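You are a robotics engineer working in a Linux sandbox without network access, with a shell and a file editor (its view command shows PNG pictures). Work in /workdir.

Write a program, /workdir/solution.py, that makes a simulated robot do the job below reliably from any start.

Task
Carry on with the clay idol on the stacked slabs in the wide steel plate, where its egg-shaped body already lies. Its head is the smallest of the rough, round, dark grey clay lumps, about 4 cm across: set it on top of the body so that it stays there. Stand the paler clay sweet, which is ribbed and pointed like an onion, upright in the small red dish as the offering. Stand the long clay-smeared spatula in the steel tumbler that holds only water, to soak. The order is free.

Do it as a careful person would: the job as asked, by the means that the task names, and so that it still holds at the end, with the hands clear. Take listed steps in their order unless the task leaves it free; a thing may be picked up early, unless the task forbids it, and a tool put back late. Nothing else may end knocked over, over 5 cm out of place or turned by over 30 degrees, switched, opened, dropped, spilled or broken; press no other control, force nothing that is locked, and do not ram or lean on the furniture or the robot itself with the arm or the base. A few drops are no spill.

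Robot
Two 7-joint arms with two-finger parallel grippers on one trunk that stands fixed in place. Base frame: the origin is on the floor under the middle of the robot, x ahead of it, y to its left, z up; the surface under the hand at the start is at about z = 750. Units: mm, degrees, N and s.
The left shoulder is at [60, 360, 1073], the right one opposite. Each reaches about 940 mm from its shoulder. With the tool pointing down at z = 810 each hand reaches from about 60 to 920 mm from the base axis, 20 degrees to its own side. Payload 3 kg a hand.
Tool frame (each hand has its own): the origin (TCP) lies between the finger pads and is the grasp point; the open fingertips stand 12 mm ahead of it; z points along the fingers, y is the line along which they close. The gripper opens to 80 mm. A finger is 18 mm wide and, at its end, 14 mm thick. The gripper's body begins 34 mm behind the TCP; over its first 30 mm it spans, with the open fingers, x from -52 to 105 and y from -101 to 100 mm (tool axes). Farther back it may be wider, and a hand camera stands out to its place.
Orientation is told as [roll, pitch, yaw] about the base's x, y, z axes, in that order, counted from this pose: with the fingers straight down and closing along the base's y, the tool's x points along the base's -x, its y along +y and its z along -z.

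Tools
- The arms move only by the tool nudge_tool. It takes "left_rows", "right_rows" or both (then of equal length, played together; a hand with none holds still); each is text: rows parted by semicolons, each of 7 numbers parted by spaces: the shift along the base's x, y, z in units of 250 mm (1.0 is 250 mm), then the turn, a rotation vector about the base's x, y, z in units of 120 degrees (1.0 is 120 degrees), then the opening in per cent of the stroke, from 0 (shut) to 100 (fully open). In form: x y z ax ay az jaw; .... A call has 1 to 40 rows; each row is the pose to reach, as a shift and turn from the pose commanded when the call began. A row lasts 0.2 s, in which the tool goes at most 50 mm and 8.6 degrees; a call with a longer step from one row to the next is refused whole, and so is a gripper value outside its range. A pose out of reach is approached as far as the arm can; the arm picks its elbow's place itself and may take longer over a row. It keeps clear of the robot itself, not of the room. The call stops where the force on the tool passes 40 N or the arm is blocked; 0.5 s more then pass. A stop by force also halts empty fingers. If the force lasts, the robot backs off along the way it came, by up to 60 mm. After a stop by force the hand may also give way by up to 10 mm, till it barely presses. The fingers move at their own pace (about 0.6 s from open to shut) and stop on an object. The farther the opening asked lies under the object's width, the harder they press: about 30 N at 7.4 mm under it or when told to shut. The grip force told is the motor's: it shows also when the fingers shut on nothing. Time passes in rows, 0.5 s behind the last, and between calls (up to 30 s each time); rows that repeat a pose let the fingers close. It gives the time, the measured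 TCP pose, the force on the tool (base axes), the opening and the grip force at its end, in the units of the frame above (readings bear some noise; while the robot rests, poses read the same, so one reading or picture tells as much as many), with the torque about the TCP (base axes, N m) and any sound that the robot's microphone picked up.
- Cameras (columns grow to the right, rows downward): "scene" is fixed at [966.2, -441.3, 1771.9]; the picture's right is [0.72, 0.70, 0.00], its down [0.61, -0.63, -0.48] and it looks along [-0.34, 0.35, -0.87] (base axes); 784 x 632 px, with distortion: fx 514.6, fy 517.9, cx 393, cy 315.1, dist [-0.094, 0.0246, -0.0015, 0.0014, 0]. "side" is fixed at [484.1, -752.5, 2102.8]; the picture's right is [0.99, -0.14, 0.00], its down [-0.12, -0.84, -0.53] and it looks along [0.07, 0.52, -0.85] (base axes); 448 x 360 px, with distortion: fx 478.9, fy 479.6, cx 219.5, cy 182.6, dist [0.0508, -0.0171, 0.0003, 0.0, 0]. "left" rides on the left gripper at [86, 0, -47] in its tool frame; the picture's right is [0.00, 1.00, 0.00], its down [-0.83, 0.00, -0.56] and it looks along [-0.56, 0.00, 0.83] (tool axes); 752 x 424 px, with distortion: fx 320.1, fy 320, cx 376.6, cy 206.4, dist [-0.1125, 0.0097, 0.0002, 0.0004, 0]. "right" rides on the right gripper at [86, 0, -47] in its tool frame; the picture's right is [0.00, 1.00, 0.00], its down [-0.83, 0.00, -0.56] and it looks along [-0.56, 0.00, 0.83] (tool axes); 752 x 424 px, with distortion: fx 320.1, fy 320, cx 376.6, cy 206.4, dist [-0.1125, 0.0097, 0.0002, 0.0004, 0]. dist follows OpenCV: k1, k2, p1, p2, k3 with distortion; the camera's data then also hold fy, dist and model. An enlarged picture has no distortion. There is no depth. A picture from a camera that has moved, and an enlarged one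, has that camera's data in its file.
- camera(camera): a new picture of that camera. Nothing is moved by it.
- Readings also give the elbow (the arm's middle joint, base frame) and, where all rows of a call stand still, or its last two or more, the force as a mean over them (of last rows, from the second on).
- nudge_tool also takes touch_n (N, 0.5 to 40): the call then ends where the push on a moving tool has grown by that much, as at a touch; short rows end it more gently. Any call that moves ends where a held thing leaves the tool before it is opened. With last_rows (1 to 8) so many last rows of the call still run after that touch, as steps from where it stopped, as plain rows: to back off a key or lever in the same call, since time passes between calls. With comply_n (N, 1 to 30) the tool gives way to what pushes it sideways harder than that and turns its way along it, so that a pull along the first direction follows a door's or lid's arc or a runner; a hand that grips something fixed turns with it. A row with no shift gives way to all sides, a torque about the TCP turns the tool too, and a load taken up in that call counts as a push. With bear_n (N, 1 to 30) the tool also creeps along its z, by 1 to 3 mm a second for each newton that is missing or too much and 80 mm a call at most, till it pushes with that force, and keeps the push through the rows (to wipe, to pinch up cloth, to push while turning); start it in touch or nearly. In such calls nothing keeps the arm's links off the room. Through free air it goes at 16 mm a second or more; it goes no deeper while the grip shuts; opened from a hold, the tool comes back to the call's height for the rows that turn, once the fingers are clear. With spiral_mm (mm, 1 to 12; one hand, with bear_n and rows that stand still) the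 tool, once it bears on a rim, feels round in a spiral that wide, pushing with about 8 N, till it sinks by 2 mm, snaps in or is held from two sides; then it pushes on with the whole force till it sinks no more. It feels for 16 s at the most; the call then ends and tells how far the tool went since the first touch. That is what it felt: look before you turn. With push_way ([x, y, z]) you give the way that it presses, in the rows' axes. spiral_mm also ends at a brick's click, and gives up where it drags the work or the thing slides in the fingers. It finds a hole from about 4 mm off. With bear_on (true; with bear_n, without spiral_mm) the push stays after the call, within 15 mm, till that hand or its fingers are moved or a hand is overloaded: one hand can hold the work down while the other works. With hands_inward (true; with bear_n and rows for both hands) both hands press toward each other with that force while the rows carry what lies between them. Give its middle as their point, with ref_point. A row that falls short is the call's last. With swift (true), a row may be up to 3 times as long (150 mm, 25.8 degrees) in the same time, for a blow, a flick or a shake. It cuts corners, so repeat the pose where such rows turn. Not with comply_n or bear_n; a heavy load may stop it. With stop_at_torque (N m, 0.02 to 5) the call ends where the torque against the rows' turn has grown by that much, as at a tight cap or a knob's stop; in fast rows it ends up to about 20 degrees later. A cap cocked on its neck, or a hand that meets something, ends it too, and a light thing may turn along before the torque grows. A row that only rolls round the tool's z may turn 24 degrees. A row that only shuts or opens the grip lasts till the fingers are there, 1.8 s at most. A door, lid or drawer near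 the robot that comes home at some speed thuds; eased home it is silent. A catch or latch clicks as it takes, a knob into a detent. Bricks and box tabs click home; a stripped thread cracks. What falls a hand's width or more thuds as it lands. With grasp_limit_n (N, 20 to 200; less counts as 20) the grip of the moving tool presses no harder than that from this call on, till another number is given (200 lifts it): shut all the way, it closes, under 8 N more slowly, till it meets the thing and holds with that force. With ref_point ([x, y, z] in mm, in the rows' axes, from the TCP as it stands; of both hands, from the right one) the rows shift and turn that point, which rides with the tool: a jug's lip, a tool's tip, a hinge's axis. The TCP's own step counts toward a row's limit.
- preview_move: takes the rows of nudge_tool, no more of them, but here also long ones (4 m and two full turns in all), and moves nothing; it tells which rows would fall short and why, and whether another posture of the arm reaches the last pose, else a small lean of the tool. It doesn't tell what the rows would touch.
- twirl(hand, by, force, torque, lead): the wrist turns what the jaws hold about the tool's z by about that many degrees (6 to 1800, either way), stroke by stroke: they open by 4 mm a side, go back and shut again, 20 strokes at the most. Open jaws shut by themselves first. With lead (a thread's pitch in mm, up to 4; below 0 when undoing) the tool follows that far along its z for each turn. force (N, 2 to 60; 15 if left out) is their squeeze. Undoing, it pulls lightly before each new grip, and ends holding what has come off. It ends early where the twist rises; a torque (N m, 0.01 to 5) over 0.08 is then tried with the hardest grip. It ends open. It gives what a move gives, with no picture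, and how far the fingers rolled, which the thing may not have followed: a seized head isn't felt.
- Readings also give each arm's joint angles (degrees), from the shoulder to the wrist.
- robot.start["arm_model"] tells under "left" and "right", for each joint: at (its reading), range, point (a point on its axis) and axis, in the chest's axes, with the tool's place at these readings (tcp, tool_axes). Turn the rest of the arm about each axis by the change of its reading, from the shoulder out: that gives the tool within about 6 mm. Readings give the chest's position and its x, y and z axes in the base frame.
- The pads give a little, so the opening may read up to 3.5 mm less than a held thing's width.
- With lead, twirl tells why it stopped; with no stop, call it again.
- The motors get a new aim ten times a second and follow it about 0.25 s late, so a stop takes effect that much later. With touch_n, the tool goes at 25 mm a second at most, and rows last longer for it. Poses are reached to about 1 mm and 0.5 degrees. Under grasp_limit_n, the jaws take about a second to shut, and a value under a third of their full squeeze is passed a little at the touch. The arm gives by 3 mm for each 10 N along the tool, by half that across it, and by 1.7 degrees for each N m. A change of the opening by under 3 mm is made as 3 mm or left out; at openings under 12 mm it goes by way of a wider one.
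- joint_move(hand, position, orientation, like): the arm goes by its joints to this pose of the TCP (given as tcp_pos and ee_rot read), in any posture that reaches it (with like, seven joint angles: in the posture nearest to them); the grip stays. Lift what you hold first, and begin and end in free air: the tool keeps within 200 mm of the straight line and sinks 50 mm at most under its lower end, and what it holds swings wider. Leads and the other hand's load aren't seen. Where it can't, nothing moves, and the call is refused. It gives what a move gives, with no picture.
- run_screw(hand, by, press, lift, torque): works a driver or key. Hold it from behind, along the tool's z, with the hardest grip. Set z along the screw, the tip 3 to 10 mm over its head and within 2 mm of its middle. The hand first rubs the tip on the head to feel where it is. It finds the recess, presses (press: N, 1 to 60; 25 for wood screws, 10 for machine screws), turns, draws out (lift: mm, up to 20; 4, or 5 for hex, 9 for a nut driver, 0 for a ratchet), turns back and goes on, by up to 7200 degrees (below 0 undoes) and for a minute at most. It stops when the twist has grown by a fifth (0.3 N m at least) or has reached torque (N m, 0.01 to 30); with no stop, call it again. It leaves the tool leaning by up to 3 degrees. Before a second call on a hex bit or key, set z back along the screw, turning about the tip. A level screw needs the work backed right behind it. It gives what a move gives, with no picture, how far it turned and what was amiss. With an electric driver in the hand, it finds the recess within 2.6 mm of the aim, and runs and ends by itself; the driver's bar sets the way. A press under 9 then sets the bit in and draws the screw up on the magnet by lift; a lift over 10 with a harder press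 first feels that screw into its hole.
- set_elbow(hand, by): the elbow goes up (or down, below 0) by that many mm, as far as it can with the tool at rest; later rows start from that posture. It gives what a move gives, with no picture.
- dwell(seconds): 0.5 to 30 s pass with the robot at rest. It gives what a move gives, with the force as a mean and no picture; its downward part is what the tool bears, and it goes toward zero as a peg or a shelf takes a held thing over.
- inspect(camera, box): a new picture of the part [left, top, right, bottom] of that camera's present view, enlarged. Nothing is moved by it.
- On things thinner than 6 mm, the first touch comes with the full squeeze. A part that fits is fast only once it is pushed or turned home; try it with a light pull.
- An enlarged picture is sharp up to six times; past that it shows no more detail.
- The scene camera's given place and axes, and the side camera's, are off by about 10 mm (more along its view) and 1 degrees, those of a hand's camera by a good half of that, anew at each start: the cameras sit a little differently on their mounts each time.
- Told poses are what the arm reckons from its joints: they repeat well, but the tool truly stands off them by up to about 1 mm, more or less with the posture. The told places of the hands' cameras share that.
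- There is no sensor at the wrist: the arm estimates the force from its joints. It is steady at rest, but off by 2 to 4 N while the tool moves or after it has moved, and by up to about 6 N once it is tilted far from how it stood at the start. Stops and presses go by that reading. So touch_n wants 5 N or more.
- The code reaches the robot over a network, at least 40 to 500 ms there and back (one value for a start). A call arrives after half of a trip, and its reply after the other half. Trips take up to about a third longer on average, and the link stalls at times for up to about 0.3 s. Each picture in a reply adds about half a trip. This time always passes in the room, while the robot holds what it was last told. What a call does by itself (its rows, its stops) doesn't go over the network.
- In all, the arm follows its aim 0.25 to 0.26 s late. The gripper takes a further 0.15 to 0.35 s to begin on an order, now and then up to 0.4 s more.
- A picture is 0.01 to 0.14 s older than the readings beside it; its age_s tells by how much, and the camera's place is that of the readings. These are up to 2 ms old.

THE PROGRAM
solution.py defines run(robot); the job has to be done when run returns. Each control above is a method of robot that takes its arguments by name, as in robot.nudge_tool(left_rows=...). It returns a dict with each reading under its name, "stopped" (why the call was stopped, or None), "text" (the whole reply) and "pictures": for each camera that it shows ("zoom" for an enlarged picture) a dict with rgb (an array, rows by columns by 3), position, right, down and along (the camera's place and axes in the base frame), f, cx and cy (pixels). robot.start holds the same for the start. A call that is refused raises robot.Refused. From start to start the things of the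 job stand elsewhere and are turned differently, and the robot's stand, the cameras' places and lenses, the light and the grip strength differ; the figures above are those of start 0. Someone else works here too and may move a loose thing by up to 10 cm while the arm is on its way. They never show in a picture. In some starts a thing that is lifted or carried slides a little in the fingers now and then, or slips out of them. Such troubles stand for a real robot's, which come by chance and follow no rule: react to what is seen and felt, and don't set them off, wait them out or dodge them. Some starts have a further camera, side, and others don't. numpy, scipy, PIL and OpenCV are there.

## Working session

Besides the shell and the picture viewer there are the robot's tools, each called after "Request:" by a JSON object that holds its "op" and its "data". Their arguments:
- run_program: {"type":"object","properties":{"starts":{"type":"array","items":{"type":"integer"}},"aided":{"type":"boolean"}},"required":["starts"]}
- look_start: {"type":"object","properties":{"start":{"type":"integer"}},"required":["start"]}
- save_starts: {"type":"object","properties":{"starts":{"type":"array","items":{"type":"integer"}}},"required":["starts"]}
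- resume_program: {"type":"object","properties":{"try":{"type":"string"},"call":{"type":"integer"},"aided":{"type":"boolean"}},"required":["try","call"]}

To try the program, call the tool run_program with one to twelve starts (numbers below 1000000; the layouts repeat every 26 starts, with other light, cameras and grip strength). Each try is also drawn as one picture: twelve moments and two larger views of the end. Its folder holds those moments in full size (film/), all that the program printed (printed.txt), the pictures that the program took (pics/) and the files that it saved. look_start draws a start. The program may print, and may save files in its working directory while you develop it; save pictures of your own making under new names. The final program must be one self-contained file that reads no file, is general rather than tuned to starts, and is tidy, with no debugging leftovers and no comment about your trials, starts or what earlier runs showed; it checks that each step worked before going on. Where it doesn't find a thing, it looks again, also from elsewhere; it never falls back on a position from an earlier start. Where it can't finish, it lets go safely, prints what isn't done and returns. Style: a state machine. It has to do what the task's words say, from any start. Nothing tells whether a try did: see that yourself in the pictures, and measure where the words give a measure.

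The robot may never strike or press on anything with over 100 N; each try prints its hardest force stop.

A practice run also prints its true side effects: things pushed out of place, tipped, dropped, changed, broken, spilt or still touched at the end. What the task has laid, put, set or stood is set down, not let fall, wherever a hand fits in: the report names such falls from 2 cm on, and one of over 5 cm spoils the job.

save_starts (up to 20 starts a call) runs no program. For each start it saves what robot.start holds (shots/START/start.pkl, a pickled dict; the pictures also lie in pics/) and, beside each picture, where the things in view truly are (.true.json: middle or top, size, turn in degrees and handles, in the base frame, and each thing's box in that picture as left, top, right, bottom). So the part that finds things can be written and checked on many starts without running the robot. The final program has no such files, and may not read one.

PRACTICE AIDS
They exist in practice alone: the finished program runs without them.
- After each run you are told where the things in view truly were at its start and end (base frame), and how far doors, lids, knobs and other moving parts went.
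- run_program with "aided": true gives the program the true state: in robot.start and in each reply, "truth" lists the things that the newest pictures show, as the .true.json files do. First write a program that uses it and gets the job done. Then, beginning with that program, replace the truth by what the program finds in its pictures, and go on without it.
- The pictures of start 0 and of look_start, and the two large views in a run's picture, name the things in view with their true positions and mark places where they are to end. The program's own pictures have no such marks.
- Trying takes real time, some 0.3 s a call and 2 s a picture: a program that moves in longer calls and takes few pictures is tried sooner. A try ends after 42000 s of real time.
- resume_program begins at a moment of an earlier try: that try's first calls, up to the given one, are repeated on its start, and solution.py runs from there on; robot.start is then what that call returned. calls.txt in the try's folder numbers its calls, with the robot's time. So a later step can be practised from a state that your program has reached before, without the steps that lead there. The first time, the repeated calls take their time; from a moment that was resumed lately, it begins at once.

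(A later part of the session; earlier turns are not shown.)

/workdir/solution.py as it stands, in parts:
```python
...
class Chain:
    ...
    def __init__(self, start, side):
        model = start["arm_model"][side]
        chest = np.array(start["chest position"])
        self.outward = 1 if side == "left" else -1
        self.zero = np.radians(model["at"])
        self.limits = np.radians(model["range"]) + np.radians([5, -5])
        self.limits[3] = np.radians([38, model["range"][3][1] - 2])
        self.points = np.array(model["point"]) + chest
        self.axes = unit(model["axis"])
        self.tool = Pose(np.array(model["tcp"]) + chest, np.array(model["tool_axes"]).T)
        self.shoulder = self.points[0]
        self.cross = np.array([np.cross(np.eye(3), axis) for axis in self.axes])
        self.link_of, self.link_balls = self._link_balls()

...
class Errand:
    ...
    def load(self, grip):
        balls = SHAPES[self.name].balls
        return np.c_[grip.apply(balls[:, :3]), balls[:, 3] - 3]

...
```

```bash
cd /workdir
cat > my/endsheet.py <<'E'
import sys,glob,cv2,numpy as np; sys.path.insert(0,'my'); import camu
T={163:((730,6),(481,-225),(295,-66)),164:((680,56),(428,-433),(383,-99)),166:((730,106),(422,-448),(366,-70)),167:((730,6),(390,-527),(495,-137)),168:((730,6),(466,-318),(382,21)),169:((730,6),(421,-417),(416,-176)),170:((730,6),(481,-379),(452,-232)),171:((730,106),(418,-254),(292,-234)),172:((680,56),(392,-407),(273,-13)),173:((730,106),(312,-290),(342,72)),174:((730,6),(449,-487),(431,-2)),175:((730,6),(407,-480),(354,-26))}
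import json
def crop(d,P,r,zoom):
    for f in sorted(glob.glob(d+'/pics/*.json'))[::-1]:
        if zoom!=('zoom' in f) : continue
        p={k:np.array(v) for k,v in json.load(open(f)).items()}
        q=np.array(P)-p['position']; z=q@p['along']
        if z<60 or np.hypot(*q[:2])>130: continue
        u=p['cx']+p['f']*(q@p['right'])/z; v=p['cy']+p['f']*(q@p['down'])/z; h=int(p['f']*r/z)
        im=cv2.imread(f[:-4]+'png')
        if not(0<u<im.shape[1] and 0<v<im.shape[0]): continue
        im=cv2.copyMakeBorder(im,h,h,h,h,cv2.BORDER_CONSTANT); u,v=int(u),int(v)
        o=cv2.resize(im[v:v+2*h,u:u+2*h],(200,200),interpolation=cv2.INTER_AREA if h>100 else cv2.INTER_CUBIC)
        cv2.putText(o,d[-3:]+' '+f.split('/')[-1][:3],(3,14),0,.45,(0,255,255),1); return o
    return np.zeros((200,200,3),np.uint8)
cells=[np.hstack([crop(f'runs/031_start{s}',(*b,825),48,True),crop(f'runs/031_start{s}',(*d,775),42,True),crop(f'runs/031_start{s}',(*t,860),95,False)]) for s,(b,d,t) in T.items()]
cv2.imwrite('my/end031.png',np.vstack([np.hstack(cells[i:i+3]) for i in range(0,12,3)]))
E
python my/endsheet.py
cat > my/seq.py <<'E'
import sys,glob,cv2,numpy as np
d=sys.argv[1]; fs=[f for f in sorted(glob.glob(d+'/pics/*.png')) if int(sys.argv[2])<=int(f.split('/')[-1][:3])<=int(sys.argv[3]) and 'scene' not in f and 'side' not in f]
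ims=[]
for f in fs:
    o=cv2.resize(cv2.imread(f),(226,128),interpolation=cv2.INTER_AREA); cv2.putText(o,f.split('/')[-1][:5],(3,14),0,.45,(0,255,255),1); ims.append(o)
while len(ims)%8: ims.append(ims[0]*0)
cv2.imwrite(sys.argv[4],np.vstack([np.hstack(ims[i:i+8]) for i in range(0,len(ims),8)]))
E
python my/seq.py runs/031_start172 35 340 my/q172.png; python my/seq.py runs/031_start168 35 190 my/q168.png; python my/seq.py runs/031_start171 35 260 my/q171.png; md5sum solution.py runs/031_start175/solution.py
```

```text
5628cfaadf81e1b5b04b51a69abb4ef0  solution.py
5628cfaadf81e1b5b04b51a69abb4ef0  runs/031_start175/solution.py
```

View /workdir/my/end031.png

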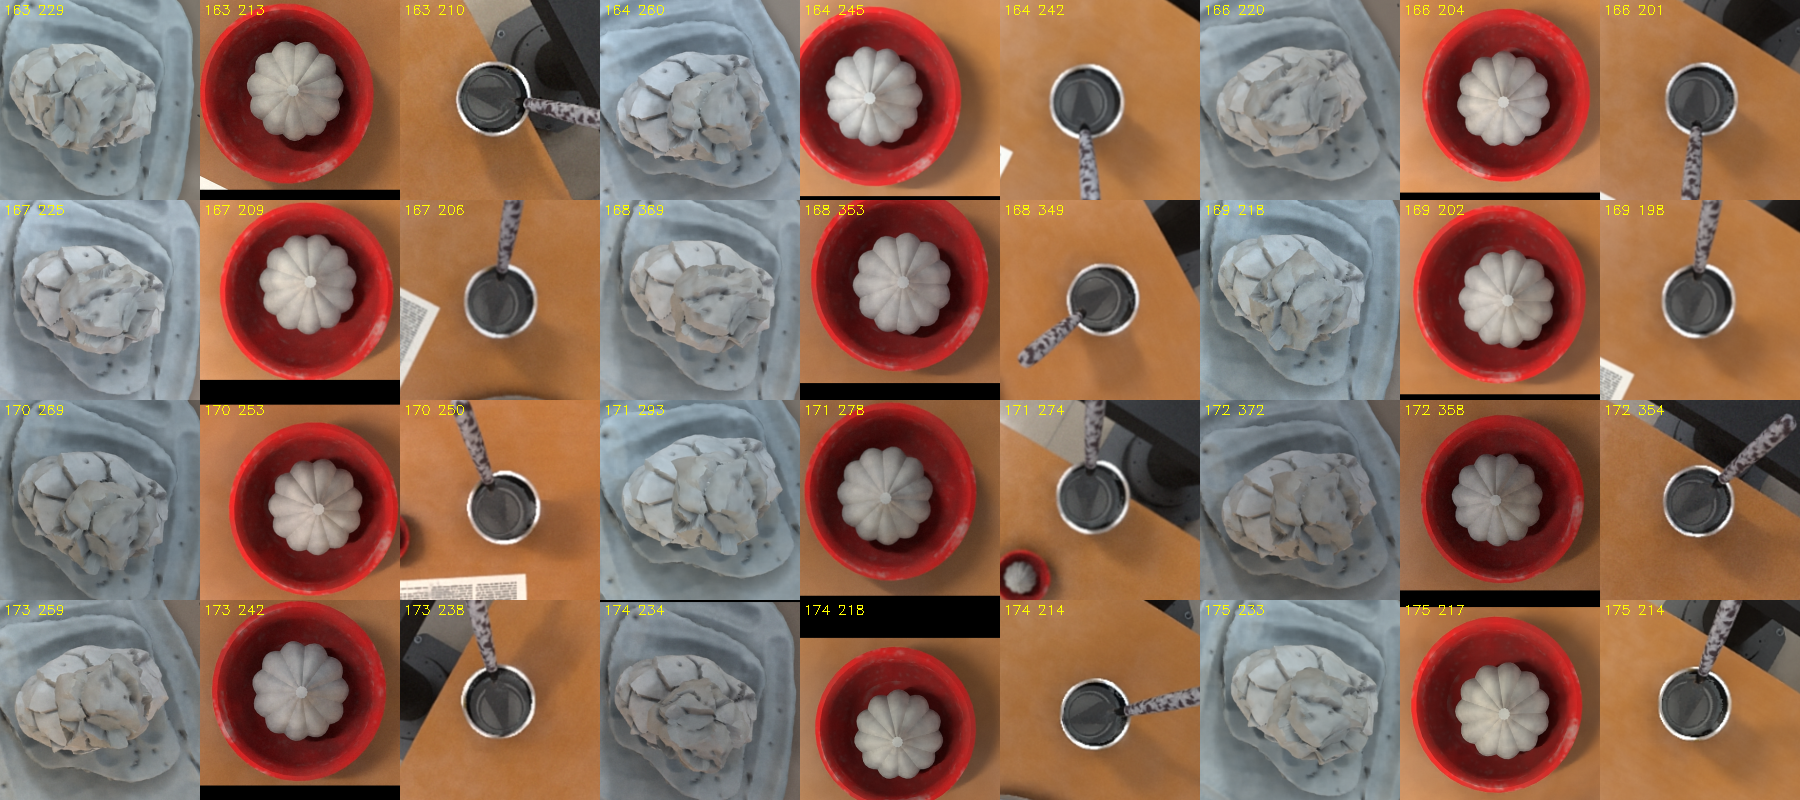

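View /workdir/my/q172.png

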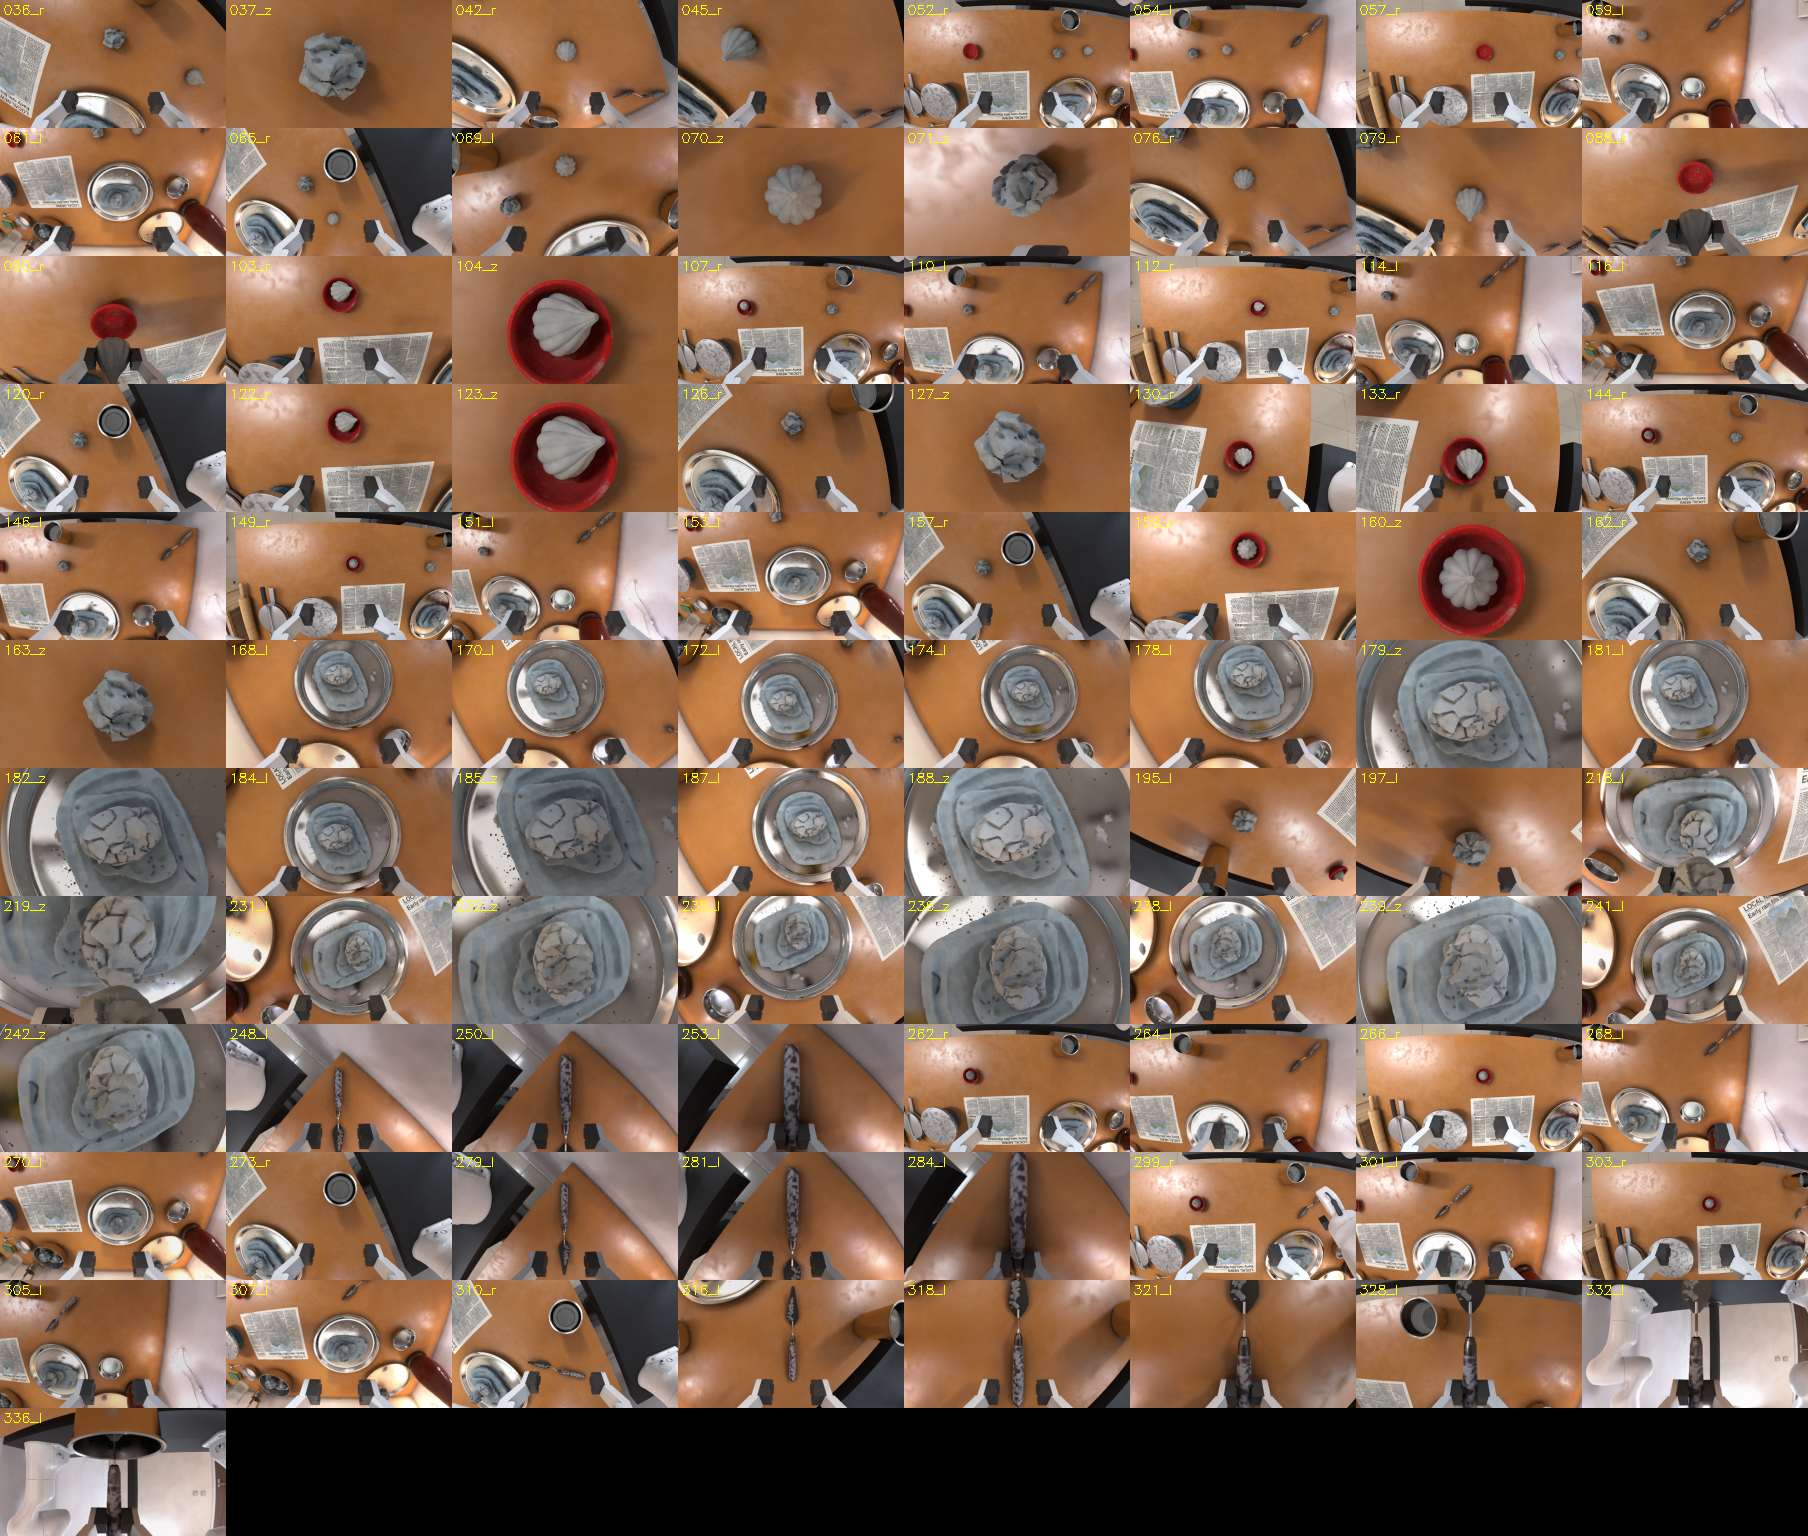

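View /workdir/my/q168.png

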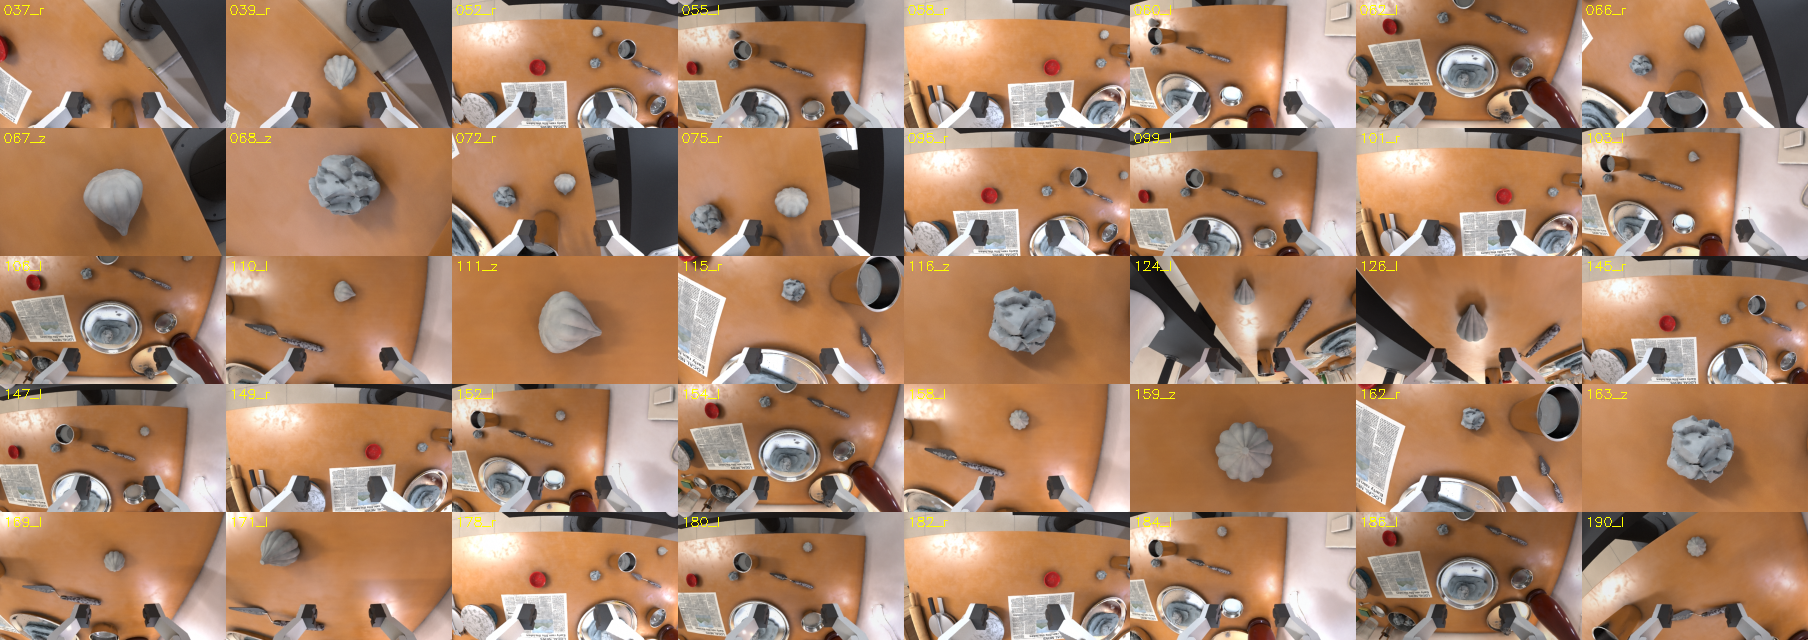

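View /workdir/my/q171.png

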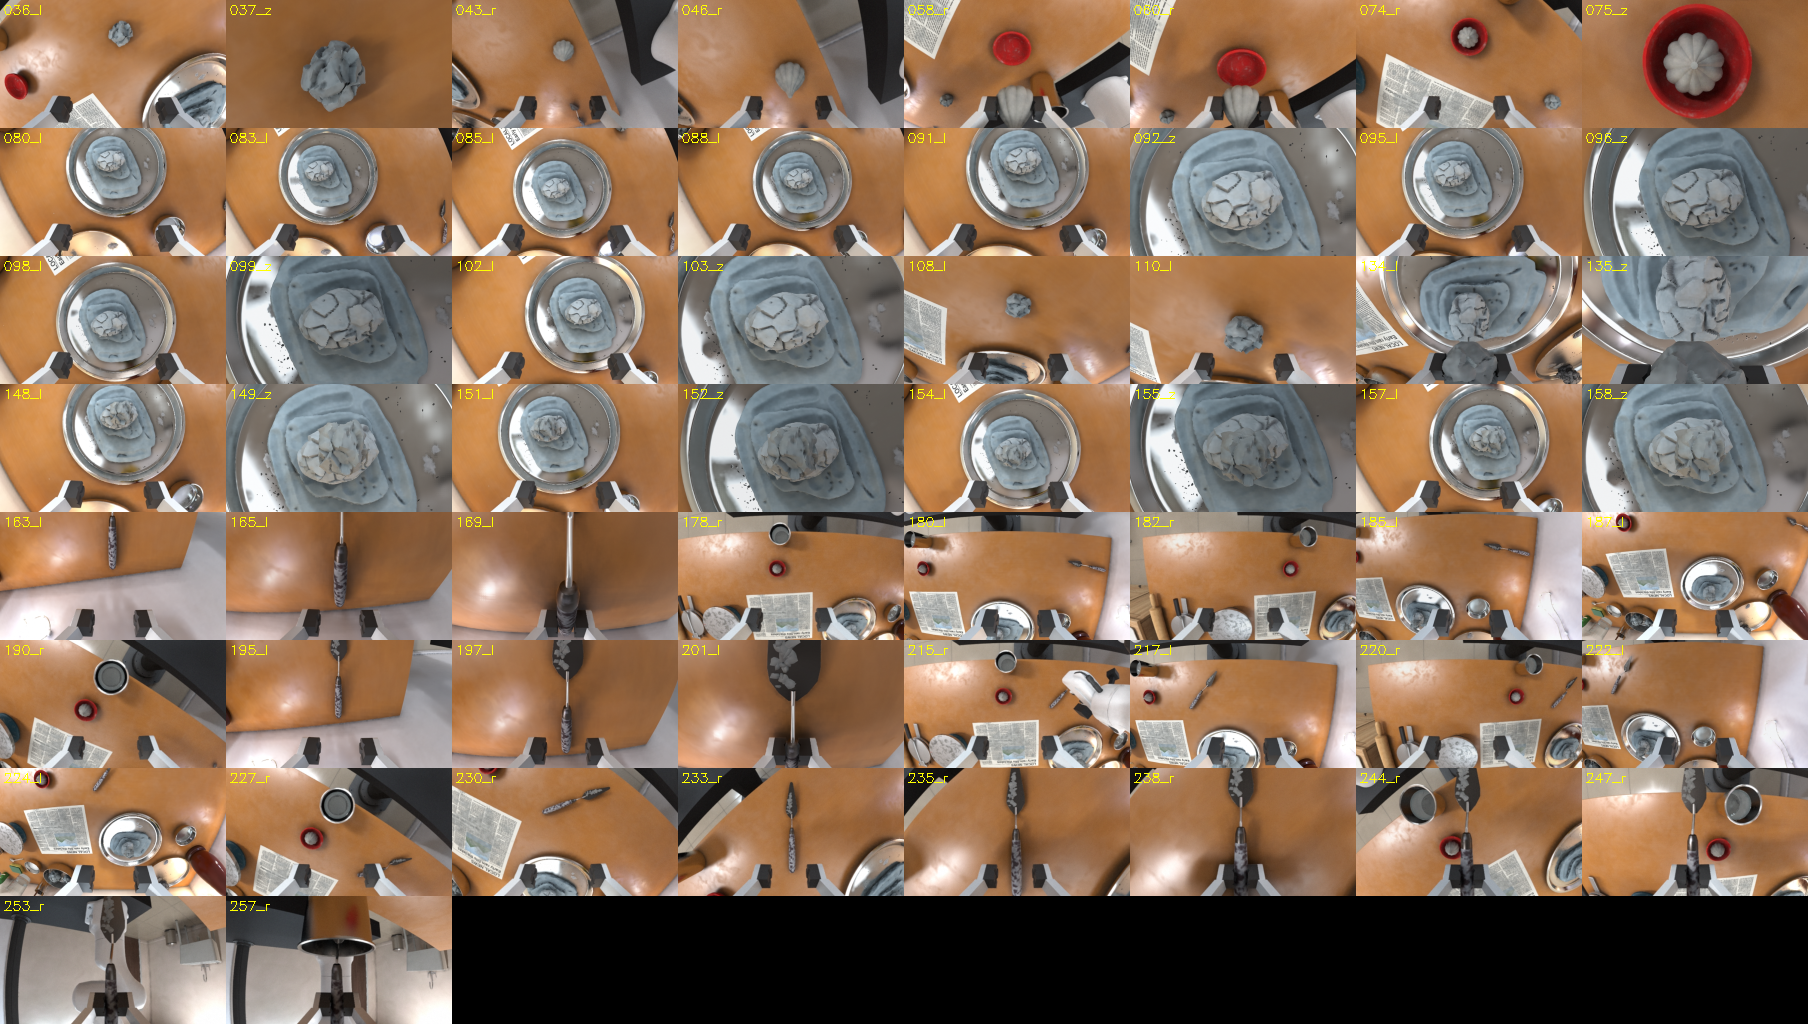

